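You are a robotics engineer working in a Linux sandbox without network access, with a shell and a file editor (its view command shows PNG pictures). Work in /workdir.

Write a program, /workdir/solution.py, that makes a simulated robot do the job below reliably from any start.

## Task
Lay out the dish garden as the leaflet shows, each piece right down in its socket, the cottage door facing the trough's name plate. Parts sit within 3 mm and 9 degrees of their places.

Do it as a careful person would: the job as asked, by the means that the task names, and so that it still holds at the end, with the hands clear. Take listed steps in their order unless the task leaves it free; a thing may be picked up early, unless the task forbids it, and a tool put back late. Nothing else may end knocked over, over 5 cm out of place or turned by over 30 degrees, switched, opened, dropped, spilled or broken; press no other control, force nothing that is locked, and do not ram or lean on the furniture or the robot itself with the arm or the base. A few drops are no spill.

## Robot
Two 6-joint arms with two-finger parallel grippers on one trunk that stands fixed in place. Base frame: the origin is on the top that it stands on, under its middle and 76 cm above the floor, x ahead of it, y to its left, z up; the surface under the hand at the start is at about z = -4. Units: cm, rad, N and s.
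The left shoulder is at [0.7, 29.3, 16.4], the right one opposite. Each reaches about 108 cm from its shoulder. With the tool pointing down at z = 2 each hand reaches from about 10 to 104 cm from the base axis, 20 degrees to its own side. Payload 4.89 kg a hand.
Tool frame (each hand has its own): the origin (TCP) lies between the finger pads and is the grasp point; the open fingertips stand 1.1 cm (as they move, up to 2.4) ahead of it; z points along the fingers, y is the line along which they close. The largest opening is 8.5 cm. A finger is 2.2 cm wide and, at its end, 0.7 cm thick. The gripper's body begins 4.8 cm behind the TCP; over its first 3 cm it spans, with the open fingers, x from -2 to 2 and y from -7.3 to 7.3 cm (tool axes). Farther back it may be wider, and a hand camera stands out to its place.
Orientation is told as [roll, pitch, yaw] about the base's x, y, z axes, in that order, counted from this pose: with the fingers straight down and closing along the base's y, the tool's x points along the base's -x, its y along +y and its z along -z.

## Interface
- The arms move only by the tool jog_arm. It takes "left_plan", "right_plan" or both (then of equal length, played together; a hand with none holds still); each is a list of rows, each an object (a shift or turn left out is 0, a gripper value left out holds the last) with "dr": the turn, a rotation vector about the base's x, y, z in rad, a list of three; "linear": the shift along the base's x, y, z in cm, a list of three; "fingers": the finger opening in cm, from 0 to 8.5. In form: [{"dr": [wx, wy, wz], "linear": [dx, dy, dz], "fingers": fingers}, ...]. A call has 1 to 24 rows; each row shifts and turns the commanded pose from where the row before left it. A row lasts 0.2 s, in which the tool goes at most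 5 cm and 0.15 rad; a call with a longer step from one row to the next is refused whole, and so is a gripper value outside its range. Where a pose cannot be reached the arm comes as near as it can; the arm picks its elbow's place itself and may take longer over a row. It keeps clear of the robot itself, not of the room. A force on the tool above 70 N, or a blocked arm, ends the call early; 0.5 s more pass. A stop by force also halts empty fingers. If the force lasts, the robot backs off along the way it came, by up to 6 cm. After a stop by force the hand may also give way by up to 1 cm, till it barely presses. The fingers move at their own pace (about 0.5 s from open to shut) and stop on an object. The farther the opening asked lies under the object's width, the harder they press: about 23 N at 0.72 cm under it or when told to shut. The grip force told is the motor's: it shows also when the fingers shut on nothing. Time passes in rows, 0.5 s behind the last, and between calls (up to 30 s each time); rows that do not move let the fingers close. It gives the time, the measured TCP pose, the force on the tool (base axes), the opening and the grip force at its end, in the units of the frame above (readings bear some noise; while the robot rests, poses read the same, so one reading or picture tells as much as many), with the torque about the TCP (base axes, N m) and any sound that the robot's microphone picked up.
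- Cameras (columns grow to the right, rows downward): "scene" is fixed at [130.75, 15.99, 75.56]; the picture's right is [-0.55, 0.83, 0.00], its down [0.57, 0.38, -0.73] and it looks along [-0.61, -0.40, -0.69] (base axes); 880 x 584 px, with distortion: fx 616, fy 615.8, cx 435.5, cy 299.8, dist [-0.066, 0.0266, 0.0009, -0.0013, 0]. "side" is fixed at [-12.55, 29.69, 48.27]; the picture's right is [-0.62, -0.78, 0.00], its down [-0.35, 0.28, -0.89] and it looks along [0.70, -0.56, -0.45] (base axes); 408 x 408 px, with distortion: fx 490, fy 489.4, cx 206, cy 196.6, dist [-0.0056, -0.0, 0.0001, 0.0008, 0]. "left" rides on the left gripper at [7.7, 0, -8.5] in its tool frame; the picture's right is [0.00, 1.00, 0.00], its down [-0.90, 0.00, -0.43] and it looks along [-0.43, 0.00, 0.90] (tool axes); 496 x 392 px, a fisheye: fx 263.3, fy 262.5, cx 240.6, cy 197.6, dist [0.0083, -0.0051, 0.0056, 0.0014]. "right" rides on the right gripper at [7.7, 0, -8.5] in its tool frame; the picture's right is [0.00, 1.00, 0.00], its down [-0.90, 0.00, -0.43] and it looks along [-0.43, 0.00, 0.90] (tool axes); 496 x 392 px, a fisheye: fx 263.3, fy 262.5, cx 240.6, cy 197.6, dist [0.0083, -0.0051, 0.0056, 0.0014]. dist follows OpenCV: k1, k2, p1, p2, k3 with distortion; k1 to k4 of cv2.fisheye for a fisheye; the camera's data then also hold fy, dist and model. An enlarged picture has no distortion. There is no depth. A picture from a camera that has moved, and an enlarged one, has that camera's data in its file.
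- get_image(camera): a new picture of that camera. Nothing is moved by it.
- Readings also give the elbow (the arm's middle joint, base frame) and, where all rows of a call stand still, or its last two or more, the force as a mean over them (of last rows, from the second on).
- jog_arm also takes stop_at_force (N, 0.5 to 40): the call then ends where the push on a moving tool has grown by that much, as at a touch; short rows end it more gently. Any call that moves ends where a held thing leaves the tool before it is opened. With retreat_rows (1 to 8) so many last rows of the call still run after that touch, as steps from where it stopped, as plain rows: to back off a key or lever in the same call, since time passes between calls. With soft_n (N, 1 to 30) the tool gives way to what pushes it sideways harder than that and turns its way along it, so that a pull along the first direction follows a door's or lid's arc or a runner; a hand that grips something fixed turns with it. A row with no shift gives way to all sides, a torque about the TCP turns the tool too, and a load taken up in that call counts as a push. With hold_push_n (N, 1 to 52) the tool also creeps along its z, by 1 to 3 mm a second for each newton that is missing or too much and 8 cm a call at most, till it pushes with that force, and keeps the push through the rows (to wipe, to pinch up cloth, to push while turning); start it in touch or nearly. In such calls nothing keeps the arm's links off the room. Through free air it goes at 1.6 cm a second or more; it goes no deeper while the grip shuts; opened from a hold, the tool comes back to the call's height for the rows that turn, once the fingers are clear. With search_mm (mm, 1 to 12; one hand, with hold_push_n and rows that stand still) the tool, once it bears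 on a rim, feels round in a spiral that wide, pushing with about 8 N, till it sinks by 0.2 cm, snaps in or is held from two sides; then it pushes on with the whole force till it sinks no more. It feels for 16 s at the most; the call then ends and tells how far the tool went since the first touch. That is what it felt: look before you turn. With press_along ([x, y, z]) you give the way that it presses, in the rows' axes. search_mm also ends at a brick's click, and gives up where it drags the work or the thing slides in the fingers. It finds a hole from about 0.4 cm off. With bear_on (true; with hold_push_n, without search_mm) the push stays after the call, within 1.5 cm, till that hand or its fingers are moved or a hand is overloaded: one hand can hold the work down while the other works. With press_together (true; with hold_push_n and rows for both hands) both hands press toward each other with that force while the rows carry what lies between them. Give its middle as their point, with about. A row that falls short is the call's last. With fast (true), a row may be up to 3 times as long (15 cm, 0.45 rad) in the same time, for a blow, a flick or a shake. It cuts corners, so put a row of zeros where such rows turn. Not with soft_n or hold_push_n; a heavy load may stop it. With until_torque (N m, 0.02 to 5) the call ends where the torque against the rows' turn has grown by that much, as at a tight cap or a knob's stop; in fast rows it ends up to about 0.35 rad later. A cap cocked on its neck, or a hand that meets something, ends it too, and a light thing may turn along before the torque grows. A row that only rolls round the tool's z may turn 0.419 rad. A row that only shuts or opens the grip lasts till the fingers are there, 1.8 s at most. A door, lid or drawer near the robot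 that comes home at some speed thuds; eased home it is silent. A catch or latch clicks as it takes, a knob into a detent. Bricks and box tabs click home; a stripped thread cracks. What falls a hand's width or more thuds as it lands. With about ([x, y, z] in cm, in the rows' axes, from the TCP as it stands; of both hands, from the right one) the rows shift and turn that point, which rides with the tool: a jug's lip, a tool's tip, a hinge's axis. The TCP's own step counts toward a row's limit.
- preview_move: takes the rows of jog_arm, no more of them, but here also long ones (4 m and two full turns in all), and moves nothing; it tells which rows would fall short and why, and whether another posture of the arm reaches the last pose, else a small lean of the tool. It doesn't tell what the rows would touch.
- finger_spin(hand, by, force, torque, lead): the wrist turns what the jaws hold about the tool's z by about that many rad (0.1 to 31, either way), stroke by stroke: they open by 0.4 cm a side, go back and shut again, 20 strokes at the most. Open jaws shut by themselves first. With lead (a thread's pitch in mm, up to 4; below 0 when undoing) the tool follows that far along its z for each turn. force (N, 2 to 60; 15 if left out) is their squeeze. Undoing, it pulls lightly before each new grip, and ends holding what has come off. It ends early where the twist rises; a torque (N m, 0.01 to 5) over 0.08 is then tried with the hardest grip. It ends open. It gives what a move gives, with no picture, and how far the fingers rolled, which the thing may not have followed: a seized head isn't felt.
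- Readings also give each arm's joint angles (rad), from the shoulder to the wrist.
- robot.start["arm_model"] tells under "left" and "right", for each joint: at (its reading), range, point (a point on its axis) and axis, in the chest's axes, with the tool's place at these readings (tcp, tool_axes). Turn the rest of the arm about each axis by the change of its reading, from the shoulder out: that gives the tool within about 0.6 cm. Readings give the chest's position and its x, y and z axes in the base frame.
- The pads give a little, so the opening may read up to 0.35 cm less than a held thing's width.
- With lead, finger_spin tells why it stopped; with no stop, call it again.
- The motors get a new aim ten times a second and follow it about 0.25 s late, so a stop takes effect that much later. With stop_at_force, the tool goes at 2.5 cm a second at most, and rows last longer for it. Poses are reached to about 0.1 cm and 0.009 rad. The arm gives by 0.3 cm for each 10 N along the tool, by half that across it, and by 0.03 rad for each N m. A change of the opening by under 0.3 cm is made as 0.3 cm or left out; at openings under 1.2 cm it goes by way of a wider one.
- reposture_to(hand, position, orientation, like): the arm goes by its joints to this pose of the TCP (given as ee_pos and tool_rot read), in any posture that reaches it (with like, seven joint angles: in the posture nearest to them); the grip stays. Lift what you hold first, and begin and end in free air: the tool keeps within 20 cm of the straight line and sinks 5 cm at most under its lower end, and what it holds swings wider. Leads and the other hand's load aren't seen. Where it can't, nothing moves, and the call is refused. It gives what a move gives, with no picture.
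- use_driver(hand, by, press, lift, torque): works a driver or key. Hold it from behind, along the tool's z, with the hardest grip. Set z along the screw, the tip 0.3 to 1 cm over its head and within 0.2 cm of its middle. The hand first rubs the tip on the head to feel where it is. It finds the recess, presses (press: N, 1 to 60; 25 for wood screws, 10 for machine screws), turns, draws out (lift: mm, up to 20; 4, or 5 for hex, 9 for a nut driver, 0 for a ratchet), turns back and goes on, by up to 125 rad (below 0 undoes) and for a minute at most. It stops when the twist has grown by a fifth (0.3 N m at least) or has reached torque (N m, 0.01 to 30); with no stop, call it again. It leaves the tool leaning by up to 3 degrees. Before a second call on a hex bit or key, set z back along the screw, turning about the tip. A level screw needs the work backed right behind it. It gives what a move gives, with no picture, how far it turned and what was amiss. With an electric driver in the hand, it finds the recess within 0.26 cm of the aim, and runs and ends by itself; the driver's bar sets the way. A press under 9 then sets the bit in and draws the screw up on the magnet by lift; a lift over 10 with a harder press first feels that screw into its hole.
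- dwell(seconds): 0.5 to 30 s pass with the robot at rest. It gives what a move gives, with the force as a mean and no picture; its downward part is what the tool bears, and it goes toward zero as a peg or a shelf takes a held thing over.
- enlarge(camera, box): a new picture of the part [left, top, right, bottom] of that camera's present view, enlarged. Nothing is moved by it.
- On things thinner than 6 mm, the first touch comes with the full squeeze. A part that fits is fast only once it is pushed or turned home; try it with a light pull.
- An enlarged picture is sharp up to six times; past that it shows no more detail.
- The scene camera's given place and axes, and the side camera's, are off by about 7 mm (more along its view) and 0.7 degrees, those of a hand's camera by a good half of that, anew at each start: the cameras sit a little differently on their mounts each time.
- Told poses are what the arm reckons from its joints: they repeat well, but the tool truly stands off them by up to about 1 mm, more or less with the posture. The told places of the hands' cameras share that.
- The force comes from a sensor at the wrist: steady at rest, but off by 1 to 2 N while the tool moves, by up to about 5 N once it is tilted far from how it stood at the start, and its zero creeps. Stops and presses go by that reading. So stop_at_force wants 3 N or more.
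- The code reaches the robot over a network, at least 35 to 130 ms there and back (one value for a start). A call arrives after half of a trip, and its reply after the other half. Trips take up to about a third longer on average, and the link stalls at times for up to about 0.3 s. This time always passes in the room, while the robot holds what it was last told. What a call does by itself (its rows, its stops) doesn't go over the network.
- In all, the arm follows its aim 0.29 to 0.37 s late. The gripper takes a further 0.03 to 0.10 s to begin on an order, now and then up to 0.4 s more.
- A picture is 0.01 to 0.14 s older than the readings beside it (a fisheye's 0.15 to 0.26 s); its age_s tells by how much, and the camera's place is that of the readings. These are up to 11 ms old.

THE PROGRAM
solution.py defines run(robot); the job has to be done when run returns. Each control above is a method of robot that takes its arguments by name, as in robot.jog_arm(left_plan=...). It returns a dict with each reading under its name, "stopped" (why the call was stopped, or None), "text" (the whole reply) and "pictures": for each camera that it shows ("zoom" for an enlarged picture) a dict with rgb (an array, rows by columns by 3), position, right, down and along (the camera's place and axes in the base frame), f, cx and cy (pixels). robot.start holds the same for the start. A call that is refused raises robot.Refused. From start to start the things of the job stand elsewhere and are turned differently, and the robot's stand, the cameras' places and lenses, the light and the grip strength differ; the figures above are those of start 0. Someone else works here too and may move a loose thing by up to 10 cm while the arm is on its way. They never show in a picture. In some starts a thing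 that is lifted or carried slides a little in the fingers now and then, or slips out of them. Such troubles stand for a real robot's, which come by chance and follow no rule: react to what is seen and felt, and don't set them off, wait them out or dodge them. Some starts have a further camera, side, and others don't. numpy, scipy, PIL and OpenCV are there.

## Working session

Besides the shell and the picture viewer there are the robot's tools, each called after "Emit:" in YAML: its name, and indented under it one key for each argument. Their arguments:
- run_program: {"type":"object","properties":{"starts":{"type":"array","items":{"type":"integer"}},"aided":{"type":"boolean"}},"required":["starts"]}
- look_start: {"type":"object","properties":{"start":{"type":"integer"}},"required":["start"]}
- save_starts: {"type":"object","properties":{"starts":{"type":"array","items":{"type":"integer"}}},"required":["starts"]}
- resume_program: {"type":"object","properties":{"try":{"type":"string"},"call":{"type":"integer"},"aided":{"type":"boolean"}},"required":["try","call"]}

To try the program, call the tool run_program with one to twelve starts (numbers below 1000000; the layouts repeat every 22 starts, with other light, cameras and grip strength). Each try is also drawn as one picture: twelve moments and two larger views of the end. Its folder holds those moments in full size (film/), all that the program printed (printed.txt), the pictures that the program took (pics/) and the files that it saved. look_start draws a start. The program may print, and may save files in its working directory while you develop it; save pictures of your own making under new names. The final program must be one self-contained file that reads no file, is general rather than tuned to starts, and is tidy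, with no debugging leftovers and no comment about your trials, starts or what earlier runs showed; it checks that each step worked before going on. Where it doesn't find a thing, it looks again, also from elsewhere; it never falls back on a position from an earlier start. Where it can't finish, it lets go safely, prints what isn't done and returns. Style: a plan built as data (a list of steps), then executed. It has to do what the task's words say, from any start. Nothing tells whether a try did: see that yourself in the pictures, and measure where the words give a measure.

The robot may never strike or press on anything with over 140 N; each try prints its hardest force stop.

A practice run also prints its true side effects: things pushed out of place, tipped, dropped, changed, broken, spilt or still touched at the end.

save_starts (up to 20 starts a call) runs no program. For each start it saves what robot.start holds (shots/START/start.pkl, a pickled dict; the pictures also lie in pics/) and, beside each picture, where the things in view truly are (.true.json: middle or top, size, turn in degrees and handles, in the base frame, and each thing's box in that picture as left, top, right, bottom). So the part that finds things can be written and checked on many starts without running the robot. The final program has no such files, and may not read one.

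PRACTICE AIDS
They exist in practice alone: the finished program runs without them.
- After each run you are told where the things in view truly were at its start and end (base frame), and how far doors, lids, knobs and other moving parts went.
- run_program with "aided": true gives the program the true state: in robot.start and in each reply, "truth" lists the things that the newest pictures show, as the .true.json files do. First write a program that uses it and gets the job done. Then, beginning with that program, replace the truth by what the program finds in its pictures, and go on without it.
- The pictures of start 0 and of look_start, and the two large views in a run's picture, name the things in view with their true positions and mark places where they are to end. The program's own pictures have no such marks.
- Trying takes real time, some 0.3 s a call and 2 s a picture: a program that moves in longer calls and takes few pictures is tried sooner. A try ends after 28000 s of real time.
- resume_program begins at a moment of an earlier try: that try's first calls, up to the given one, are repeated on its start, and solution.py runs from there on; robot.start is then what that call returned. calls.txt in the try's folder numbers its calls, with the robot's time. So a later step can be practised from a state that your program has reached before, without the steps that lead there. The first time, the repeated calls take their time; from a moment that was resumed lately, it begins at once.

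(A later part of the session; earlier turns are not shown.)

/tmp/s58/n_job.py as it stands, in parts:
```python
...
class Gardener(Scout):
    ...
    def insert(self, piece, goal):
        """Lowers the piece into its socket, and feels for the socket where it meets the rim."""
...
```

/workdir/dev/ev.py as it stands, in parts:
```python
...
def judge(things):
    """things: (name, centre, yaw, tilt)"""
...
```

Emit:
run_program:
  starts: [300,301,302,303,304,305,306,307,308,309,310,311]
  aided: false

```text
start 300: the program ran to its end; ended at 1197 s after 529 calls; force stops 0; side effects: none; picture: runs/031_start300/film.png
truly, at the start (base frame, cm): cottage middle [39.7, -39.4, -2.2], turned 12.0 degrees; cottage roof middle [59.0, -26.0, -1.1], turned 43.0 degrees; cottage chimney middle [43.6, -5.5, -1.1], turned 93.0 degrees; plug fern middle [96.3, -40.7, -1.1], turned -152.0 degrees; garden toadstool middle [67.8, -4.9, -0.7], turned 139.0 degrees; picket fence middle [40.5, -24.5, -0.8], turned 180.0 degrees; wishing well middle [48.2, -5.3, -0.1], turned 43.0 degrees; plug nerve plant middle [106.1, -20.0, -0.3], turned 82.0 degrees; lantern post middle [32.5, -19.1, -0.6], turned 178.0 degrees; picket fence middle [40.5, -17.4, -0.8], turned 180.0 degrees; garden bridge middle [48.4, -23.2, -0.9], turned -137.0 degrees; lantern firebox middle [105.1, -27.1, -1.6], turned 142.0 degrees; garden toadstool middle [27.2, -25.5, -1.9], turned -147.0 degrees; plug echeveria middle [30.9, -37.8, -1.4], turned -15.0 degrees; lantern roof middle [55.0, -5.5, -1.7], turned 144.0 degrees; straw beehive middle [87.2, 3.8, -2.8], turned -54.0 degrees
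truly, at the end (base frame, cm): cottage middle [88.6, -23.9, 1.9], turned -180.0 degrees; cottage roof middle [88.5, -23.9, 5.0], turned -180.0 degrees; cottage chimney middle [87.3, -23.8, 6.7], turned 0.0 degrees; plug fern middle [81.9, -24.9, 2.3], turned 173.0 degrees; garden toadstool middle [90.9, -17.9, 1.5], turned -33.0 degrees; picket fence middle [83.7, -12.8, 1.4], turned -180.0 degrees; wishing well middle [84.5, -17.7, 2.5], turned 0.0 degrees; plug nerve plant middle [74.0, -25.0, 1.9], turned -71.0 degrees; lantern post middle [69.7, -13.6, 1.6], turned -76.0 degrees; picket fence middle [89.8, -12.7, 1.4], turned -179.0 degrees; garden bridge middle [77.1, -18.2, 1.3], turned 0.0 degrees; lantern firebox middle [69.7, -13.5, 4.2], turned 19.0 degrees; garden toadstool middle [74.2, -13.2, 1.5], turned -78.0 degrees; plug echeveria middle [69.2, -25.1, 2.0], turned 1.0 degrees; lantern roof middle [69.7, -13.5, 5.9], turned 104.0 degrees; straw beehive middle [69.3, -19.4, 1.5], turned 168.0 degrees
Every piece was seen to sit in its place.

start 301: the program ran to its end; ended at 1061 s after 489 calls; force stops 0; side effects: none; picture: runs/031_start301/film.png
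truly, at the start (base frame, cm): cottage middle [43.5, -36.8, -0.7], turned -180.0 degrees; cottage roof middle [35.8, -45.4, -2.3], turned -72.0 degrees; cottage chimney middle [25.5, -43.0, -2.3], turned -94.0 degrees; plug fern middle [99.7, -11.2, 0.1], turned -113.0 degrees; garden toadstool middle [58.2, -11.5, -0.7], turned -173.0 degrees; picket fence middle [35.5, -29.5, -0.8], turned -180.0 degrees; wishing well middle [50.0, -24.7, -0.1], turned -134.0 degrees; plug nerve plant middle [97.0, -44.4, -2.6], turned 175.0 degrees; lantern post middle [71.5, -37.2, -0.6], turned 95.0 degrees; picket fence middle [35.5, -22.4, -0.8], turned 180.0 degrees; garden bridge middle [29.5, -32.8, -0.9], turned 100.0 degrees; lantern firebox middle [90.5, -41.8, -2.4], turned 129.0 degrees; garden toadstool middle [50.7, -17.6, -0.7], turned 26.0 degrees; plug echeveria middle [43.3, -10.9, -0.2], turned 149.0 degrees; lantern roof middle [29.8, -45.9, -2.9], turned -178.0 degrees; straw beehive middle [101.1, -24.2, -0.8], turned -88.0 degrees
truly, at the end (base frame, cm): cottage middle [83.5, -28.7, 1.9], turned -180.0 degrees; cottage roof middle [83.5, -28.8, 5.0], turned -180.0 degrees; cottage chimney middle [82.4, -28.8, 6.7], turned 0.0 degrees; plug fern middle [76.8, -29.9, 2.3], turned 77.0 degrees; garden toadstool middle [85.8, -22.9, 1.5], turned -150.0 degrees; picket fence middle [84.8, -17.7, 1.4], turned 0.0 degrees; wishing well middle [79.5, -22.6, 2.5], turned -180.0 degrees; plug nerve plant middle [69.0, -29.6, 1.9], turned 28.0 degrees; lantern post middle [64.7, -18.5, 1.6], turned -140.0 degrees; picket fence middle [78.7, -17.7, 1.4], turned -180.0 degrees; garden bridge middle [72.0, -23.1, 1.3], turned -180.0 degrees; lantern firebox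 middle [64.6, -18.5, 4.2], turned 96.0 degrees; garden toadstool middle [69.2, -18.1, 1.5], turned -5.0 degrees; plug echeveria middle [63.9, -29.8, 2.0], turned -164.0 degrees; lantern roof middle [64.7, -18.6, 5.9], turned 151.0 degrees; straw beehive middle [64.2, -24.3, 1.5], turned 153.0 degrees
yellow toadstool: the fingers closed on nothing
yellow toadstool: it slipped out of the fingers
Every piece was seen to sit in its place.

start 302: the program ran to its end; ended at 1176 s after 518 calls; force stops 0; side effects: none; picture: runs/031_start302/film.png
truly, at the start (base frame, cm): cottage middle [35.5, -44.8, -1.9], turned -176.0 degrees; cottage roof middle [53.1, -30.2, -1.1], turned 98.0 degrees; cottage chimney middle [47.6, -29.1, -1.1], turned -71.0 degrees; plug fern middle [99.1, -23.3, 0.1], turned -115.0 degrees; garden toadstool middle [55.4, -35.8, -0.7], turned 89.0 degrees; picket fence middle [35.5, -29.5, -0.8], turned -180.0 degrees; wishing well middle [33.4, -9.7, -0.1], turned -18.0 degrees; plug nerve plant middle [90.7, -43.1, -1.5], turned 126.0 degrees; lantern post middle [20.7, -23.5, -1.8], turned 59.0 degrees; picket fence middle [35.5, -22.4, -0.8], turned -180.0 degrees; garden bridge middle [23.4, -33.6, -2.0], turned 6.0 degrees; lantern firebox middle [71.8, -4.7, -2.9], turned 8.0 degrees; garden toadstool middle [42.2, -5.8, -1.9], turned 11.0 degrees; plug echeveria middle [20.0, -9.6, -1.4], turned -135.0 degrees; lantern roof middle [24.1, -43.2, -2.9], turned 125.0 degrees; straw beehive middle [102.0, -10.0, -2.0], turned 153.0 degrees
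truly, at the end (base frame, cm): cottage middle [83.5, -28.7, 1.9], turned 180.0 degrees; cottage roof middle [83.6, -28.7, 5.0], turned -180.0 degrees; cottage chimney middle [82.4, -28.7, 6.7], turned 90.0 degrees; plug fern middle [76.9, -29.8, 2.3], turned 111.0 degrees; garden toadstool middle [85.8, -22.8, 1.5], turned 157.0 degrees; picket fence middle [84.8, -17.6, 1.4], turned 1.0 degrees; wishing well middle [79.5, -22.6, 2.5], turned 0.0 degrees; plug nerve plant middle [68.8, -29.6, 1.9], turned 73.0 degrees; lantern post middle [64.7, -18.4, 1.6], turned -167.0 degrees; picket fence middle [78.6, -17.6, 1.4], turned 180.0 degrees; garden bridge middle [72.0, -23.1, 1.3], turned 0.0 degrees; lantern firebox middle [64.8, -18.4, 4.2], turned -116.0 degrees; garden toadstool middle [69.2, -18.1, 1.5], turned 24.0 degrees; plug echeveria middle [64.1, -30.1, 2.0], turned -16.0 degrees; lantern roof middle [64.8, -18.3, 5.9], turned -104.0 degrees; straw beehive middle [64.2, -24.3, 1.5], turned -104.0 degrees
Every piece was seen to sit in its place.

start 303: the program ran to its end; ended at 1533 s after 661 calls; force stops 0; side effects: none; picture: runs/031_start303/film.png
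truly, at the start (base frame, cm): cottage middle [43.5, -31.8, -0.7], turned -180.0 degrees; cottage roof middle [33.1, -37.1, -2.1], turned -116.0 degrees; cottage chimney middle [18.9, -15.8, -2.3], turned -123.0 degrees; plug fern middle [92.1, -4.8, 0.1], turned 169.0 degrees; garden toadstool middle [37.2, -13.5, -0.7], turned 128.0 degrees; picket fence middle [35.5, -24.5, -0.8], turned -180.0 degrees; wishing well middle [28.3, -41.7, -2.7], turned 7.0 degrees; plug nerve plant middle [93.2, -27.2, -0.3], turned -91.0 degrees; lantern post middle [36.1, -5.9, -0.6], turned 125.0 degrees; picket fence middle [35.5, -17.4, -0.8], turned -180.0 degrees; garden bridge middle [30.6, -20.4, -0.9], turned -1.0 degrees; lantern firebox middle [72.2, -6.1, -1.6], turned 147.0 degrees; garden toadstool middle [42.6, -4.8, -0.7], turned 120.0 degrees; plug echeveria middle [54.1, -22.0, -0.2], turned -121.0 degrees; lantern roof middle [22.6, -22.7, -2.1], turned 158.0 degrees; straw beehive middle [100.6, -16.7, -0.8], turned -63.0 degrees
truly, at the end (base frame, cm): cottage middle [83.5, -23.8, 1.9], turned -180.0 degrees; cottage roof middle [83.5, -23.8, 5.0], turned 180.0 degrees; cottage chimney middle [82.3, -23.8, 6.7], turned 1.0 degrees; plug fern middle [76.6, -24.9, 2.3], turned 19.0 degrees; garden toadstool middle [85.8, -17.9, 1.5], turned 157.0 degrees; picket fence middle [78.5, -12.7, 1.4], turned -179.0 degrees; wishing well middle [79.4, -17.7, 2.5], turned -180.0 degrees; plug nerve plant middle [68.6, -24.9, 1.9], turned 163.0 degrees; lantern post middle [64.6, -13.6, 1.6], turned 51.0 degrees; picket fence middle [84.7, -12.7, 1.4], turned 1.0 degrees; garden bridge middle [71.9, -18.1, 1.3], turned -179.0 degrees; lantern firebox middle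 [64.6, -13.6, 4.2], turned 139.0 degrees; garden toadstool middle [69.1, -13.2, 1.5], turned 117.0 degrees; plug echeveria middle [63.8, -25.2, 2.0], turned -90.0 degrees; lantern roof middle [64.5, -13.6, 5.9], turned -19.0 degrees; straw beehive middle [64.1, -19.4, 1.5], turned 167.0 degrees
cottage: the hand has no room to set it down
cottage roof: it slipped out of the fingers
well: it slipped out of the fingers
fern: the hand met something on its way down
fern: the hand met something on its way down
fern: the hand met something on its way down
fern: the hand met something on its way down
Every piece was seen to sit in its place.

start 304: the program ran to its end; ended at 1072 s after 486 calls; force stops 0; side effects: none; picture: runs/031_start304/film.png
truly, at the start (base frame, cm): cottage middle [34.6, -44.9, -1.9], turned 111.0 degrees; cottage roof middle [33.1, -8.7, -1.1], turned 152.0 degrees; cottage chimney middle [40.0, -16.7, -1.1], turned 37.0 degrees; plug fern middle [87.2, -38.6, 0.1], turned 124.0 degrees; garden toadstool middle [20.2, -27.9, -1.9], turned -168.0 degrees; picket fence middle [35.5, -29.5, -0.8], turned -180.0 degrees; wishing well middle [40.0, -11.5, -0.1], turned 113.0 degrees; plug nerve plant middle [105.5, -14.0, -1.5], turned -53.0 degrees; lantern post middle [18.2, -10.2, -3.0], turned -86.0 degrees; picket fence middle [35.5, -22.4, -0.8], turned -180.0 degrees; garden bridge middle [54.8, -30.4, -0.9], turned 93.0 degrees; lantern firebox middle [100.5, -28.1, -1.6], turned 65.0 degrees; garden toadstool middle [54.7, -21.1, -0.7], turned 109.0 degrees; plug echeveria middle [22.1, -33.7, -1.4], turned 173.0 degrees; lantern roof middle [26.8, -45.7, -2.9], turned 35.0 degrees; straw beehive middle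 [102.8, -44.0, -2.0], turned 170.0 degrees
truly, at the end (base frame, cm): cottage middle [83.5, -28.8, 1.9], turned -180.0 degrees; cottage roof middle [83.5, -28.8, 5.0], turned -180.0 degrees; cottage chimney middle [82.3, -28.8, 6.7], turned 0.0 degrees; plug fern middle [76.8, -29.8, 2.3], turned 77.0 degrees; garden toadstool middle [85.8, -22.9, 1.5], turned -146.0 degrees; picket fence middle [78.6, -17.6, 1.4], turned -179.0 degrees; wishing well middle [79.5, -22.6, 2.5], turned 0.0 degrees; plug nerve plant middle [68.7, -29.8, 1.9], turned 166.0 degrees; lantern post middle [64.7, -18.5, 1.6], turned 82.0 degrees; picket fence middle [84.8, -17.7, 1.4], turned 0.0 degrees; garden bridge middle [72.0, -23.1, 1.3], turned 180.0 degrees; lantern firebox middle [64.8, -18.5, 4.2], turned -30.0 degrees; garden toadstool middle [69.2, -18.1, 1.5], turned 167.0 degrees; plug echeveria middle [63.8, -30.0, 2.0], turned -108.0 degrees; lantern roof middle [64.7, -18.5, 5.9], turned 29.0 degrees; straw beehive middle [64.2, -24.2, 1.5], turned 91.0 degrees
Every piece was seen to sit in its place.

start 305: the program ran to its end; ended at 1233 s after 517 calls; force stops 0; side effects: none; picture: runs/031_start305/film.png
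truly, at the start (base frame, cm): cottage middle [40.1, -39.9, -1.9], turned 113.0 degrees; cottage roof middle [32.1, -40.1, -2.3], turned -174.0 degrees; cottage chimney middle [53.0, -29.8, -1.1], turned 163.0 degrees; plug fern middle [105.4, -39.2, -1.1], turned -50.0 degrees; garden toadstool middle [27.8, -24.8, -1.9], turned -134.0 degrees; picket fence middle [40.5, -24.5, -0.8], turned -180.0 degrees; wishing well middle [57.6, -22.9, -0.1], turned -77.0 degrees; plug nerve plant middle [91.3, -5.4, -0.3], turned -48.0 degrees; lantern post middle [37.0, 1.0, -3.0], turned -6.0 degrees; picket fence middle [40.5, -17.4, -0.8], turned -180.0 degrees; garden bridge middle [45.0, -11.4, -0.9], turned 169.0 degrees; lantern firebox middle [108.6, -28.4, -2.8], turned -19.0 degrees; garden toadstool middle [43.6, -4.5, -0.7], turned 126.0 degrees; plug echeveria middle [24.0, -8.8, -1.4], turned -157.0 degrees; lantern roof middle [58.3, -8.1, -1.7], turned -100.0 degrees; straw beehive middle [77.2, -2.2, -2.0], turned 152.0 degrees
truly, at the end (base frame, cm): cottage middle [88.5, -23.8, 1.9], turned -180.0 degrees; cottage roof middle [88.5, -23.8, 5.0], turned 180.0 degrees; cottage chimney middle [87.3, -23.8, 6.7], turned -180.0 degrees; plug fern middle [81.9, -24.9, 2.3], turned 149.0 degrees; garden toadstool middle [90.8, -17.8, 1.5], turned -90.0 degrees; picket fence middle [83.6, -12.7, 1.4], turned -180.0 degrees; wishing well middle [84.5, -17.6, 2.5], turned 0.0 degrees; plug nerve plant middle [73.6, -24.8, 1.9], turned 162.0 degrees; lantern post middle [69.7, -13.5, 1.6], turned -147.0 degrees; picket fence middle [89.8, -12.6, 1.4], turned -180.0 degrees; garden bridge middle [77.0, -18.1, 1.3], turned 0.0 degrees; lantern firebox middle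 [69.7, -13.5, 4.2], turned 173.0 degrees; garden toadstool middle [74.2, -13.1, 1.5], turned 159.0 degrees; plug echeveria middle [68.9, -25.1, 2.0], turned -53.0 degrees; lantern roof middle [69.7, -13.5, 5.9], turned -160.0 degrees; straw beehive middle [69.3, -19.3, 1.5], turned 61.0 degrees
Every piece was seen to sit in its place.

start 306: the program ran to its end; ended at 1084 s after 491 calls; force stops 0; side effects: none; picture: runs/031_start306/film.png
truly, at the start (base frame, cm): cottage middle [35.9, -42.4, -1.9], turned 4.0 degrees; cottage roof middle [25.1, -6.0, -2.2], turned -160.0 degrees; cottage chimney middle [37.7, -25.6, -1.1], turned -35.0 degrees; plug fern middle [87.4, -38.9, 0.1], turned 21.0 degrees; garden toadstool middle [62.3, -8.8, -0.7], turned 120.0 degrees; picket fence middle [35.5, -29.5, -0.8], turned -180.0 degrees; wishing well middle [49.0, -24.9, -0.1], turned -37.0 degrees; plug nerve plant middle [83.3, -2.6, -2.6], turned -168.0 degrees; lantern post middle [24.9, -39.4, -0.6], turned 133.0 degrees; picket fence middle [35.5, -22.4, -0.8], turned 180.0 degrees; garden bridge middle [43.2, -36.5, -0.9], turned -169.0 degrees; lantern firebox middle [89.7, -10.3, -1.6], turned 155.0 degrees; garden toadstool middle [49.7, -33.1, -0.7], turned 21.0 degrees; plug echeveria middle [49.6, -14.5, -0.2], turned 104.0 degrees; lantern roof middle [18.9, -29.0, -2.9], turned 37.0 degrees; straw beehive middle [71.2, -1.2, -2.8], turned -6.0 degrees
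truly, at the end (base frame, cm): cottage middle [83.6, -28.7, 1.9], turned -180.0 degrees; cottage roof middle [83.6, -28.7, 5.0], turned -179.0 degrees; cottage chimney middle [82.4, -28.7, 6.7], turned 1.0 degrees; plug fern middle [76.7, -29.8, 2.3], turned -21.0 degrees; garden toadstool middle [85.8, -22.9, 1.5], turned 121.0 degrees; picket fence middle [78.6, -17.7, 1.4], turned -180.0 degrees; wishing well middle [79.5, -22.6, 2.5], turned 0.0 degrees; plug nerve plant middle [68.6, -29.7, 1.9], turned 112.0 degrees; lantern post middle [64.7, -18.5, 1.6], turned -31.0 degrees; picket fence middle [84.8, -17.8, 1.4], turned 0.0 degrees; garden bridge middle [72.0, -23.1, 1.3], turned 0.0 degrees; lantern firebox middle [64.7, -18.5, 4.2], turned 43.0 degrees; garden toadstool middle [69.2, -18.1, 1.5], turned 42.0 degrees; plug echeveria middle [64.1, -29.7, 2.0], turned 106.0 degrees; lantern roof middle [64.6, -18.5, 5.9], turned 131.0 degrees; straw beehive middle [64.2, -24.3, 1.5], turned -134.0 degrees
echeveria: the fingers closed on nothing
cottage: no hand can take it where it lies
cottage: the right arm found no way
Every piece was seen to sit in its place.

start 307: the program ran to its end; ended at 1375 s after 620 calls; force stops 0; side effects: none; picture: runs/031_start307/film.png
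truly, at the start (base frame, cm): cottage middle [34.9, -44.9, -1.9], turned 83.0 degrees; cottage roof middle [43.7, -35.8, -1.1], turned 172.0 degrees; cottage chimney middle [40.0, -20.8, -1.1], turned -105.0 degrees; plug fern middle [88.6, -4.0, -2.6], turned 169.0 degrees; garden toadstool middle [19.0, -13.4, -1.9], turned -157.0 degrees; picket fence middle [35.5, -29.5, -0.8], turned -180.0 degrees; wishing well middle [48.4, -14.2, -0.1], turned 64.0 degrees; plug nerve plant middle [102.7, -31.5, -1.5], turned -101.0 degrees; lantern post middle [17.9, -29.2, -3.0], turned 149.0 degrees; picket fence middle [35.5, -22.4, -0.8], turned -180.0 degrees; garden bridge middle [38.0, -9.1, -1.5], turned 93.0 degrees; lantern firebox middle [95.8, -41.6, -2.8], turned 38.0 degrees; garden toadstool middle [55.4, -21.9, -0.7], turned -145.0 degrees; plug echeveria middle [24.4, -45.3, -2.6], turned 163.0 degrees; lantern roof middle [24.0, -7.1, -2.2], turned -164.0 degrees; straw beehive middle [96.2, -26.8, -0.8], turned -167.0 degrees
truly, at the end (base frame, cm): cottage middle [83.6, -28.7, 1.9], turned -180.0 degrees; cottage roof middle [83.7, -28.7, 5.0], turned -179.0 degrees; cottage chimney middle [82.5, -28.8, 6.7], turned -90.0 degrees; plug fern middle [77.0, -29.6, 2.3], turned -122.0 degrees; garden toadstool middle [85.9, -22.8, 1.5], turned -152.0 degrees; picket fence middle [78.7, -17.6, 1.4], turned -179.0 degrees; wishing well middle [79.6, -22.5, 2.5], turned 1.0 degrees; plug nerve plant middle [68.8, -29.7, 1.9], turned 143.0 degrees; lantern post middle [64.8, -18.5, 1.6], turned 32.0 degrees; picket fence middle [84.9, -17.6, 1.4], turned 0.0 degrees; garden bridge middle [72.2, -23.0, 1.3], turned -180.0 degrees; lantern firebox middle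 [64.7, -18.5, 4.2], turned -14.0 degrees; garden toadstool middle [69.3, -18.0, 1.5], turned -129.0 degrees; plug echeveria middle [64.3, -30.0, 2.0], turned 20.0 degrees; lantern roof middle [64.7, -18.5, 5.9], turned -113.0 degrees; straw beehive middle [64.3, -24.2, 1.5], turned 125.0 degrees
fern: the hand has no room to set it down
lantern post: it slipped out of the fingers
lantern post: it slipped out of the fingers
lantern roof: the fingers closed on nothing
Every piece was seen to sit in its place.

start 308: the program ran to its end; ended at 1509 s after 646 calls; force stops 0; side effects: none; picture: runs/031_start308/film.png
truly, at the start (base frame, cm): cottage middle [48.5, -31.8, -0.7], turned -180.0 degrees; cottage roof middle [61.2, -14.4, -1.1], turned -57.0 degrees; cottage chimney middle [35.3, -23.7, -1.1], turned -9.0 degrees; plug fern middle [102.8, -40.2, -2.5], turned -37.0 degrees; garden toadstool middle [63.3, -4.7, -0.7], turned 103.0 degrees; picket fence middle [40.5, -24.5, -0.8], turned -180.0 degrees; wishing well middle [50.1, -0.9, -1.3], turned -122.0 degrees; plug nerve plant middle [105.8, -18.6, -0.3], turned 171.0 degrees; lantern post middle [53.8, -23.0, -0.6], turned -140.0 degrees; picket fence middle [40.5, -17.4, -0.8], turned -180.0 degrees; garden bridge middle [60.8, -28.3, -0.9], turned 23.0 degrees; lantern firebox middle [94.2, -37.8, -2.9], turned -175.0 degrees; garden toadstool middle [22.4, -23.8, -1.9], turned 147.0 degrees; plug echeveria middle [41.1, -38.5, -1.4], turned -36.0 degrees; lantern roof middle [23.5, -10.3, -2.9], turned 147.0 degrees; straw beehive middle [81.7, -7.0, -0.8], turned -170.0 degrees
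truly, at the end (base frame, cm): cottage middle [88.5, -23.7, 1.9], turned 180.0 degrees; cottage roof middle [88.5, -23.7, 5.0], turned 180.0 degrees; cottage chimney middle [87.3, -23.7, 6.7], turned -90.0 degrees; plug fern middle [81.7, -24.7, 2.3], turned 7.0 degrees; garden toadstool middle [90.8, -17.8, 1.5], turned -53.0 degrees; picket fence middle [83.6, -12.7, 1.4], turned -180.0 degrees; wishing well middle [84.5, -17.6, 2.5], turned 179.0 degrees; plug nerve plant middle [74.0, -24.8, 1.9], turned 3.0 degrees; lantern post middle [69.7, -13.5, 1.6], turned -167.0 degrees; picket fence middle [89.8, -12.7, 1.4], turned -180.0 degrees; garden bridge middle [77.0, -18.1, 1.3], turned 0.0 degrees; lantern firebox middle [69.8, -13.5, 4.2], turned 59.0 degrees; garden toadstool middle [74.2, -13.1, 1.5], turned -11.0 degrees; plug echeveria middle [68.8, -25.0, 2.0], turned -95.0 degrees; lantern roof middle [69.8, -13.6, 5.9], turned -134.0 degrees; straw beehive middle [69.2, -19.3, 1.5], turned 102.0 degrees
fern: the hand has no room to set it down
bridge: it slipped out of the fingers
fence: it doesn't go into its socket
Every piece was seen to sit in its place.

start 309: the program ran to its end; ended at 1024 s after 501 calls; force stops 0; side effects: none; picture: runs/031_start309/film.png
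truly, at the start (base frame, cm): cottage middle [36.9, -44.4, -1.9], turned 130.0 degrees; cottage roof middle [50.0, -11.9, -1.1], turned 136.0 degrees; cottage chimney middle [52.0, -17.9, -1.1], turned -129.0 degrees; plug fern middle [83.2, -10.7, 0.1], turned 139.0 degrees; garden toadstool middle [29.6, -10.9, -0.7], turned 146.0 degrees; picket fence middle [35.5, -29.5, -0.8], turned -180.0 degrees; wishing well middle [54.6, -33.0, -0.1], turned -2.0 degrees; plug nerve plant middle [104.7, -41.7, -1.5], turned -125.0 degrees; lantern post middle [22.1, -37.2, -1.8], turned -67.0 degrees; picket fence middle [35.5, -22.4, -0.8], turned -180.0 degrees; garden bridge middle [29.8, -33.5, -0.9], turned 72.0 degrees; lantern firebox middle [99.1, -25.3, -1.6], turned 175.0 degrees; garden toadstool middle [73.0, -9.3, -0.7], turned -10.0 degrees; plug echeveria middle [19.3, -10.6, -1.4], turned -61.0 degrees; lantern roof middle [56.9, -9.3, -1.7], turned -162.0 degrees; straw beehive middle [104.7, -16.8, -2.0], turned -50.0 degrees
truly, at the end (base frame, cm): cottage middle [83.5, -28.7, 1.9], turned 180.0 degrees; cottage roof middle [83.5, -28.7, 5.0], turned -180.0 degrees; cottage chimney middle [82.3, -28.8, 6.7], turned -91.0 degrees; plug fern middle [76.8, -29.9, 2.3], turned 58.0 degrees; garden toadstool middle [85.8, -22.9, 1.5], turned 126.0 degrees; picket fence middle [78.7, -17.6, 1.4], turned 180.0 degrees; wishing well middle [79.5, -22.6, 2.5], turned 0.0 degrees; plug nerve plant middle [68.7, -29.7, 1.9], turned 137.0 degrees; lantern post middle [64.8, -18.5, 1.6], turned 159.0 degrees; picket fence middle [84.8, -17.7, 1.4], turned -1.0 degrees; garden bridge middle [72.1, -23.0, 1.3], turned -180.0 degrees; lantern firebox middle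 [64.7, -18.5, 4.2], turned 94.0 degrees; garden toadstool middle [69.3, -18.1, 1.5], turned 2.0 degrees; plug echeveria middle [64.2, -29.7, 2.0], turned 84.0 degrees; lantern roof middle [64.8, -18.4, 5.9], turned 146.0 degrees; straw beehive middle [64.2, -24.3, 1.5], turned 90.0 degrees
echeveria: the fingers closed on nothing
cottage roof: it slipped out of the fingers
Every piece was seen to sit in its place.

start 310: the program ran to its end; ended at 1041 s after 461 calls; force stops 0; side effects: none; picture: runs/031_start310/film.png
truly, at the start (base frame, cm): cottage middle [48.5, -31.8, -0.7], turned -180.0 degrees; cottage roof middle [40.5, -31.8, -1.1], turned -180.0 degrees; cottage chimney middle [38.5, -37.0, -2.3], turned -140.0 degrees; plug fern middle [94.0, -34.8, 0.1], turned 26.0 degrees; garden toadstool middle [33.7, -13.3, -0.7], turned -172.0 degrees; picket fence middle [40.5, -24.5, -0.8], turned -180.0 degrees; wishing well middle [30.3, -27.0, -0.1], turned -138.0 degrees; plug nerve plant middle [95.1, -1.0, -1.5], turned 28.0 degrees; lantern post middle [56.4, -3.9, -0.6], turned -154.0 degrees; picket fence middle [40.5, -17.4, -0.8], turned -180.0 degrees; garden bridge middle [48.9, -1.9, -2.6], turned -13.0 degrees; lantern firebox middle [105.7, -17.6, -1.6], turned 139.0 degrees; garden toadstool middle [26.4, -17.7, -1.9], turned 109.0 degrees; plug echeveria middle [29.1, -40.6, -1.4], turned 54.0 degrees; lantern roof middle [24.2, -24.0, -2.9], turned 72.0 degrees; straw beehive middle [105.5, -36.6, -2.0], turned 84.0 degrees
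truly, at the end (base frame, cm): cottage middle [88.5, -23.5, 1.9], turned -180.0 degrees; cottage roof middle [88.5, -23.6, 5.0], turned -179.0 degrees; cottage chimney middle [87.2, -23.6, 6.7], turned -89.0 degrees; plug fern middle [81.7, -24.6, 2.3], turned -33.0 degrees; garden toadstool middle [90.7, -17.7, 1.5], turned 40.0 degrees; picket fence middle [83.5, -12.5, 1.4], turned -180.0 degrees; wishing well middle [84.4, -17.4, 2.5], turned -180.0 degrees; plug nerve plant middle [73.7, -24.9, 1.9], turned -142.0 degrees; lantern post middle [69.6, -13.5, 1.6], turned -166.0 degrees; picket fence middle [89.7, -12.5, 1.4], turned -179.0 degrees; garden bridge middle [76.9, -17.9, 1.3], turned -179.0 degrees; lantern firebox middle [69.6, -13.5, 4.2], turned -93.0 degrees; garden toadstool middle [74.1, -13.0, 1.5], turned 146.0 degrees; plug echeveria middle [69.2, -24.8, 2.0], turned 84.0 degrees; lantern roof middle [69.7, -13.5, 5.9], turned 104.0 degrees; straw beehive middle [69.2, -19.3, 1.5], turned -65.0 degrees
Every piece was seen to sit in its place.

start 311: the program ran to its end; ended at 1076 s after 499 calls; force stops 0; side effects: none; picture: runs/031_start311/film.png
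truly, at the start (base frame, cm): cottage middle [43.5, -36.8, -0.7], turned -180.0 degrees; cottage roof middle [40.5, -6.3, -2.2], turned 180.0 degrees; cottage chimney middle [24.2, -44.4, -2.3], turned -58.0 degrees; plug fern middle [104.4, -32.6, -1.1], turned 112.0 degrees; garden toadstool middle [21.0, -27.4, -1.9], turned -160.0 degrees; picket fence middle [35.5, -29.5, -0.8], turned -180.0 degrees; wishing well middle [56.3, -34.1, -0.1], turned -146.0 degrees; plug nerve plant middle [101.2, -4.5, -2.6], turned -9.0 degrees; lantern post middle [50.9, -21.3, -0.6], turned -66.0 degrees; picket fence middle [35.5, -22.4, -0.8], turned -180.0 degrees; garden bridge middle [24.4, -9.7, -2.1], turned 45.0 degrees; lantern firebox middle [69.5, -11.6, -1.6], turned 149.0 degrees; garden toadstool middle [41.9, -31.1, -0.7], turned 23.0 degrees; plug echeveria middle [21.5, -15.2, -1.4], turned 109.0 degrees; lantern roof middle [34.7, -42.7, -2.9], turned 8.0 degrees; straw beehive middle [95.8, -24.4, -0.8], turned 90.0 degrees
truly, at the end (base frame, cm): cottage middle [83.6, -28.7, 1.9], turned -180.0 degrees; cottage roof middle [83.5, -28.8, 5.0], turned -180.0 degrees; cottage chimney middle [82.4, -28.7, 6.7], turned 1.0 degrees; plug fern middle [76.8, -29.8, 2.3], turned -14.0 degrees; garden toadstool middle [85.8, -22.9, 1.5], turned -138.0 degrees; picket fence middle [78.7, -17.7, 1.4], turned -180.0 degrees; wishing well middle [79.5, -22.6, 2.5], turned 180.0 degrees; plug nerve plant middle [68.9, -29.6, 1.9], turned 65.0 degrees; lantern post middle [64.7, -18.6, 1.6], turned -116.0 degrees; picket fence middle [84.8, -17.7, 1.4], turned 0.0 degrees; garden bridge middle [72.0, -23.1, 1.3], turned 0.0 degrees; lantern firebox middle [64.7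, -18.6, 4.2], turned 130.0 degrees; garden toadstool middle [69.2, -18.1, 1.5], turned 76.0 degrees; plug echeveria middle [63.9, -29.9, 2.0], turned -135.0 degrees; lantern roof middle [64.7, -18.7, 5.9], turned 119.0 degrees; straw beehive middle [64.3, -24.3, 1.5], turned 14.0 degrees
Every piece was seen to sit in its place.
```

```bash
cd /workdir; ls runs/031_start303 runs/031_start303/film; ls runs/031_start303/pics | wc -l; cat dev/ev.py; du -sh runs; df -h /workdir | tail -1
```

```text
runs/031_start303:
calls.txt
film
film.png
pics
printed.txt
solution.py

runs/031_start303/film:
00_0s.png
01_47s.png
02_115s.png
03_160s.png
04_232s.png
05_331s.png
06_502s.png
07_696s.png
08_963s.png
09_1137s.png
10_1336s.png
11_1533s.png
452
import sys,json,glob,re,numpy as np
NOM={'plug echeveria':[(-10.8,-5.6,2.0)],'plug nerve plant':[(-6,-5.5,1.9)],'plug fern':[(2,-5.5,2.3)],'cottage':[(8.7,-4.5,1.9)],'cottage roof':[(8.7,-4.5,5.0)],'cottage chimney':[(7.5,-4.5,6.7)],
'straw beehive':[(-10.6,0,1.5)],'garden bridge':[(-2.8,1.2,1.3)],'wishing well':[(4.7,1.7,2.5)],'garden toadstool':[(-5.6,6.2,1.5),(11,1.4,1.5)],'picket fence':[(3.8,6.6,1.4),(10,6.6,1.4)],
'lantern post':[(-10.1,5.8,1.6)],'lantern firebox':[(-10.1,5.8,4.2)],'lantern roof':[(-10.1,5.8,5.9)]}
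PER={'cottage':360,'cottage roof':360,'cottage chimney':90,'garden bridge':180,'wishing well':180,'picket fence':180}
def judge(things):
    """things: (name, centre, yaw, tilt)"""
    o=np.array(next(c for n,c,_,_ in things if n=='cottage'))[:2]-(8.7,-4.5)
    P=[(n,np.array(c),y,t,np.array(min(NOM[n],key=lambda p:np.linalg.norm(np.array(c)[:2]-o-p[:2])))) for n,c,y,t in things if n in NOM]
    G=[p for p in P if 'plug' not in p[0] and np.linalg.norm(p[1][:2]-o-p[4][:2])<1]
    A=np.array([p[4][:2] for p in G]); B=np.array([p[1][:2] for p in G]); a,b=A-A.mean(0),B-B.mean(0)
    th=np.arctan2((a[:,0]*b[:,1]-a[:,1]*b[:,0]).sum(),(a*b).sum()); R=np.array([[np.cos(th),-np.sin(th)],[np.sin(th),np.cos(th)]]); t=B.mean(0)-R@A.mean(0)
    bad=[]; worst=np.zeros(3)
    for n,c,y,tl,p in P:
        d=np.linalg.norm(c[:2]-R@p[:2]-t); dz=abs(c[2]-p[2]); per=PER.get(n); dy=abs((y-180-np.degrees(th)+per/2)%per-per/2) if per else 0
        if d>(.42 if 'plug' in n else .25) or dz>.15 or dy>7 or (tl or 0)>5: bad.append(f'{n} d{d:.2f} dz{dz:.1f} yaw{dy:.0f} tilt{tl}')
        elif 'plug' not in n: worst=np.maximum(worst,[d,dz,max(dy,tl or 0)])
    drift=t-[79.8,-19.275]; drift-=np.round(drift/5)*5
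    return f"n{len(P)} drift {drift.round(2)} {np.degrees(th):.1f}deg worst {worst.round(2)} "+('BAD '+'; '.join(bad) if bad else 'ok')
if __name__=='__main__':
    for run in sorted(glob.glob('/workdir/runs/'+sys.argv[1]+'_*')):
        T=json.load(open(run+'/end.json'))['things']; out=open(run+'/out.txt').read()
        print(run[14:],judge([(t['name'],t['centre'],t['yaw'],t['tilt']) for t in T]),'| lean',re.findall(r'(\w+ \w+) leant on something, up to (\d+)',out),'sound',len(re.findall('sound',out)),out.splitlines()[-1].split('end')[1][:30])
9.2G	runs
/dev/vda        252G   12G   70G  15% /
```

View /workdir/runs/031_start303/film.png

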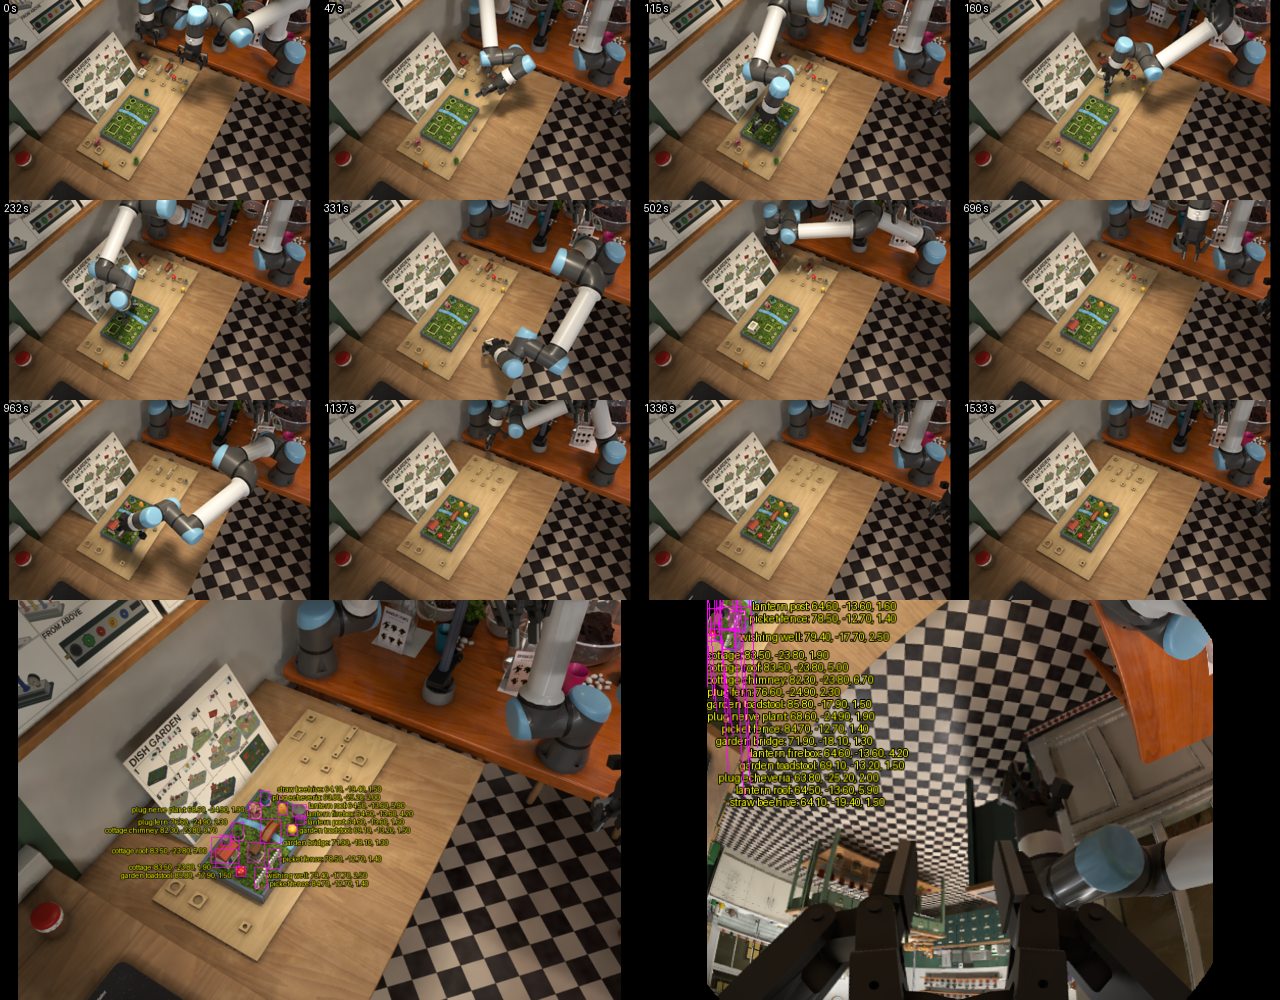

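```bash
cd /workdir; cat > dev/end031.txt <<'E'
300 88.6 -23.9 1.9 -180 88.5 -23.9 5.0 -180 87.3 -23.8 6.7 0 81.9 -24.9 2.3 173 90.9 -17.9 1.5 -33 83.7 -12.8 1.4 -180 84.5 -17.7 2.5 0 74.0 -25.0 1.9 -71 69.7 -13.6 1.6 -76 89.8 -12.7 1.4 -179 77.1 -18.2 1.3 0 69.7 -13.5 4.2 19 74.2 -13.2 1.5 -78 69.2 -25.1 2.0 1 69.7 -13.5 5.9 104 69.3 -19.4 1.5 168
301 83.5 -28.7 1.9 -180 83.5 -28.8 5.0 -180 82.4 -28.8 6.7 0 76.8 -29.9 2.3 77 85.8 -22.9 1.5 -150 84.8 -17.7 1.4 0 79.5 -22.6 2.5 -180 69.0 -29.6 1.9 28 64.7 -18.5 1.6 -140 78.7 -17.7 1.4 -180 72.0 -23.1 1.3 -180 64.6 -18.5 4.2 96 69.2 -18.1 1.5 -5 63.9 -29.8 2.0 -164 64.7 -18.6 5.9 151 64.2 -24.3 1.5 153
302 83.5 -28.7 1.9 180 83.6 -28.7 5.0 -180 82.4 -28.7 6.7 90 76.9 -29.8 2.3 111 85.8 -22.8 1.5 157 84.8 -17.6 1.4 1 79.5 -22.6 2.5 0 68.8 -29.6 1.9 73 64.7 -18.4 1.6 -167 78.6 -17.6 1.4 180 72.0 -23.1 1.3 0 64.8 -18.4 4.2 -116 69.2 -18.1 1.5 24 64.1 -30.1 2.0 -16 64.8 -18.3 5.9 -104 64.2 -24.3 1.5 -104
303 83.5 -23.8 1.9 -180 83.5 -23.8 5.0 180 82.3 -23.8 6.7 1 76.6 -24.9 2.3 19 85.8 -17.9 1.5 157 78.5 -12.7 1.4 -179 79.4 -17.7 2.5 -180 68.6 -24.9 1.9 163 64.6 -13.6 1.6 51 84.7 -12.7 1.4 1 71.9 -18.1 1.3 -179 64.6 -13.6 4.2 139 69.1 -13.2 1.5 117 63.8 -25.2 2.0 -90 64.5 -13.6 5.9 -19 64.1 -19.4 1.5 167
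304 83.5 -28.8 1.9 -180 83.5 -28.8 5.0 -180 82.3 -28.8 6.7 0 76.8 -29.8 2.3 77 85.8 -22.9 1.5 -146 78.6 -17.6 1.4 -179 79.5 -22.6 2.5 0 68.7 -29.8 1.9 166 64.7 -18.5 1.6 82 84.8 -17.7 1.4 0 72.0 -23.1 1.3 180 64.8 -18.5 4.2 -30 69.2 -18.1 1.5 167 63.8 -30.0 2.0 -108 64.7 -18.5 5.9 29 64.2 -24.2 1.5 91
305 88.5 -23.8 1.9 -180 88.5 -23.8 5.0 180 87.3 -23.8 6.7 -180 81.9 -24.9 2.3 149 90.8 -17.8 1.5 -90 83.6 -12.7 1.4 -180 84.5 -17.6 2.5 0 73.6 -24.8 1.9 162 69.7 -13.5 1.6 -147 89.8 -12.6 1.4 -180 77.0 -18.1 1.3 0 69.7 -13.5 4.2 173 74.2 -13.1 1.5 159 68.9 -25.1 2.0 -53 69.7 -13.5 5.9 -160 69.3 -19.3 1.5 61
306 83.6 -28.7 1.9 -180 83.6 -28.7 5.0 -179 82.4 -28.7 6.7 1 76.7 -29.8 2.3 -21 85.8 -22.9 1.5 121 78.6 -17.7 1.4 -180 79.5 -22.6 2.5 0 68.6 -29.7 1.9 112 64.7 -18.5 1.6 -31 84.8 -17.8 1.4 0 72.0 -23.1 1.3 0 64.7 -18.5 4.2 43 69.2 -18.1 1.5 42 64.1 -29.7 2.0 106 64.6 -18.5 5.9 131 64.2 -24.3 1.5 -134
307 83.6 -28.7 1.9 -180 83.7 -28.7 5.0 -179 82.5 -28.8 6.7 -90 77.0 -29.6 2.3 -122 85.9 -22.8 1.5 -152 78.7 -17.6 1.4 -179 79.6 -22.5 2.5 1 68.8 -29.7 1.9 143 64.8 -18.5 1.6 32 84.9 -17.6 1.4 0 72.2 -23.0 1.3 -180 64.7 -18.5 4.2 -14 69.3 -18.0 1.5 -129 64.3 -30.0 2.0 20 64.7 -18.5 5.9 -113 64.3 -24.2 1.5 125
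308 88.5 -23.7 1.9 180 88.5 -23.7 5.0 180 87.3 -23.7 6.7 -90 81.7 -24.7 2.3 7 90.8 -17.8 1.5 -53 83.6 -12.7 1.4 -180 84.5 -17.6 2.5 179 74.0 -24.8 1.9 3 69.7 -13.5 1.6 -167 89.8 -12.7 1.4 -180 77.0 -18.1 1.3 0 69.8 -13.5 4.2 59 74.2 -13.1 1.5 -11 68.8 -25.0 2.0 -95 69.8 -13.6 5.9 -134 69.2 -19.3 1.5 102
309 83.5 -28.7 1.9 180 83.5 -28.7 5.0 -180 82.3 -28.8 6.7 -91 76.8 -29.9 2.3 58 85.8 -22.9 1.5 126 78.7 -17.6 1.4 180 79.5 -22.6 2.5 0 68.7 -29.7 1.9 137 64.8 -18.5 1.6 159 84.8 -17.7 1.4 -1 72.1 -23.0 1.3 -180 64.7 -18.5 4.2 94 69.3 -18.1 1.5 2 64.2 -29.7 2.0 84 64.8 -18.4 5.9 146 64.2 -24.3 1.5 90
310 88.5 -23.5 1.9 -180 88.5 -23.6 5.0 -179 87.2 -23.6 6.7 -89 81.7 -24.6 2.3 -33 90.7 -17.7 1.5 40 83.5 -12.5 1.4 -180 84.4 -17.4 2.5 -180 73.7 -24.9 1.9 -142 69.6 -13.5 1.6 -166 89.7 -12.5 1.4 -179 76.9 -17.9 1.3 -179 69.6 -13.5 4.2 -93 74.1 -13.0 1.5 146 69.2 -24.8 2.0 84 69.7 -13.5 5.9 104 69.2 -19.3 1.5 -65
311 83.6 -28.7 1.9 -180 83.5 -28.8 5.0 -180 82.4 -28.7 6.7 1 76.8 -29.8 2.3 -14 85.8 -22.9 1.5 -138 78.7 -17.7 1.4 -180 79.5 -22.6 2.5 180 68.9 -29.6 1.9 65 64.7 -18.6 1.6 -116 84.8 -17.7 1.4 0 72.0 -23.1 1.3 0 64.7 -18.6 4.2 130 69.2 -18.1 1.5 76 63.9 -29.9 2.0 -135 64.7 -18.7 5.9 119 64.3 -24.3 1.5 14
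E
cat > dev/ev2.py <<'E'
import sys; sys.path.insert(0,'/workdir/dev')
from ev import *
N=['cottage','cottage roof','cottage chimney','plug fern','garden toadstool','picket fence','wishing well','plug nerve plant','lantern post','picket fence','garden bridge','lantern firebox','garden toadstool','plug echeveria','lantern roof','straw beehive']
for l in open(sys.argv[1]):
    v=list(map(float,l.split())); a=np.array(v[1:]).reshape(16,4)
    print(int(v[0]),judge([(n,r[:3],r[3],None) for n,r in zip(N,a)]))
E
python dev/ev2.py dev/end031.txt; cat runs/031_start303/printed.txt; sed -n 1,5p runs/031_start303/calls.txt | cut -c1-300
```

```text
300 n16 drift [ 0.04 -0.09] 0.1deg worst [0.08 0.   0.94] ok
301 n16 drift [ 0.01 -0.03] 0.1deg worst [0.1  0.   0.12] ok
302 n16 drift [0.03 0.05] 0.1deg worst [0.15 0.   0.94] ok
303 n16 drift [-0.06 -0.07] 0.3deg worst [0.1  0.   0.66] ok
304 n16 drift [ 0.01 -0.01] -0.1deg worst [0.09 0.   1.06] ok
305 n16 drift [ 0.01 -0.01] 0.1deg worst [0.09 0.   0.11] ok
306 n16 drift [ 0.02 -0.01] 0.2deg worst [0.15 0.   0.81] ok
307 n16 drift [0.12 0.04] 0.2deg worst [0.12 0.   0.77] ok
308 n16 drift [ 0.02 -0.  ] 0.2deg worst [0.13 0.   1.19] ok
309 n16 drift [0.04 0.01] -0.0deg worst [0.09 0.   0.96] ok
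310 n16 drift [-0.05  0.11] 0.6deg worst [0.11 0.   0.55] ok
311 n16 drift [ 0.04 -0.04] 0.3deg worst [0.12 0.   0.66] ok
cottage: the hand has no room to set it down
cottage roof: it slipped out of the fingers
well: it slipped out of the fingers
fern: the hand met something on its way down
fern: the hand met something on its way down
fern: the hand met something on its way down
fern: the hand met something on its way down
Every piece was seen to sit in its place.
1 0.1 s enlarge
2 6.1 s jog_arm
3 7.5 s jog_arm
4 7.5 s enlarge
5 11.1 s jog_arm
```

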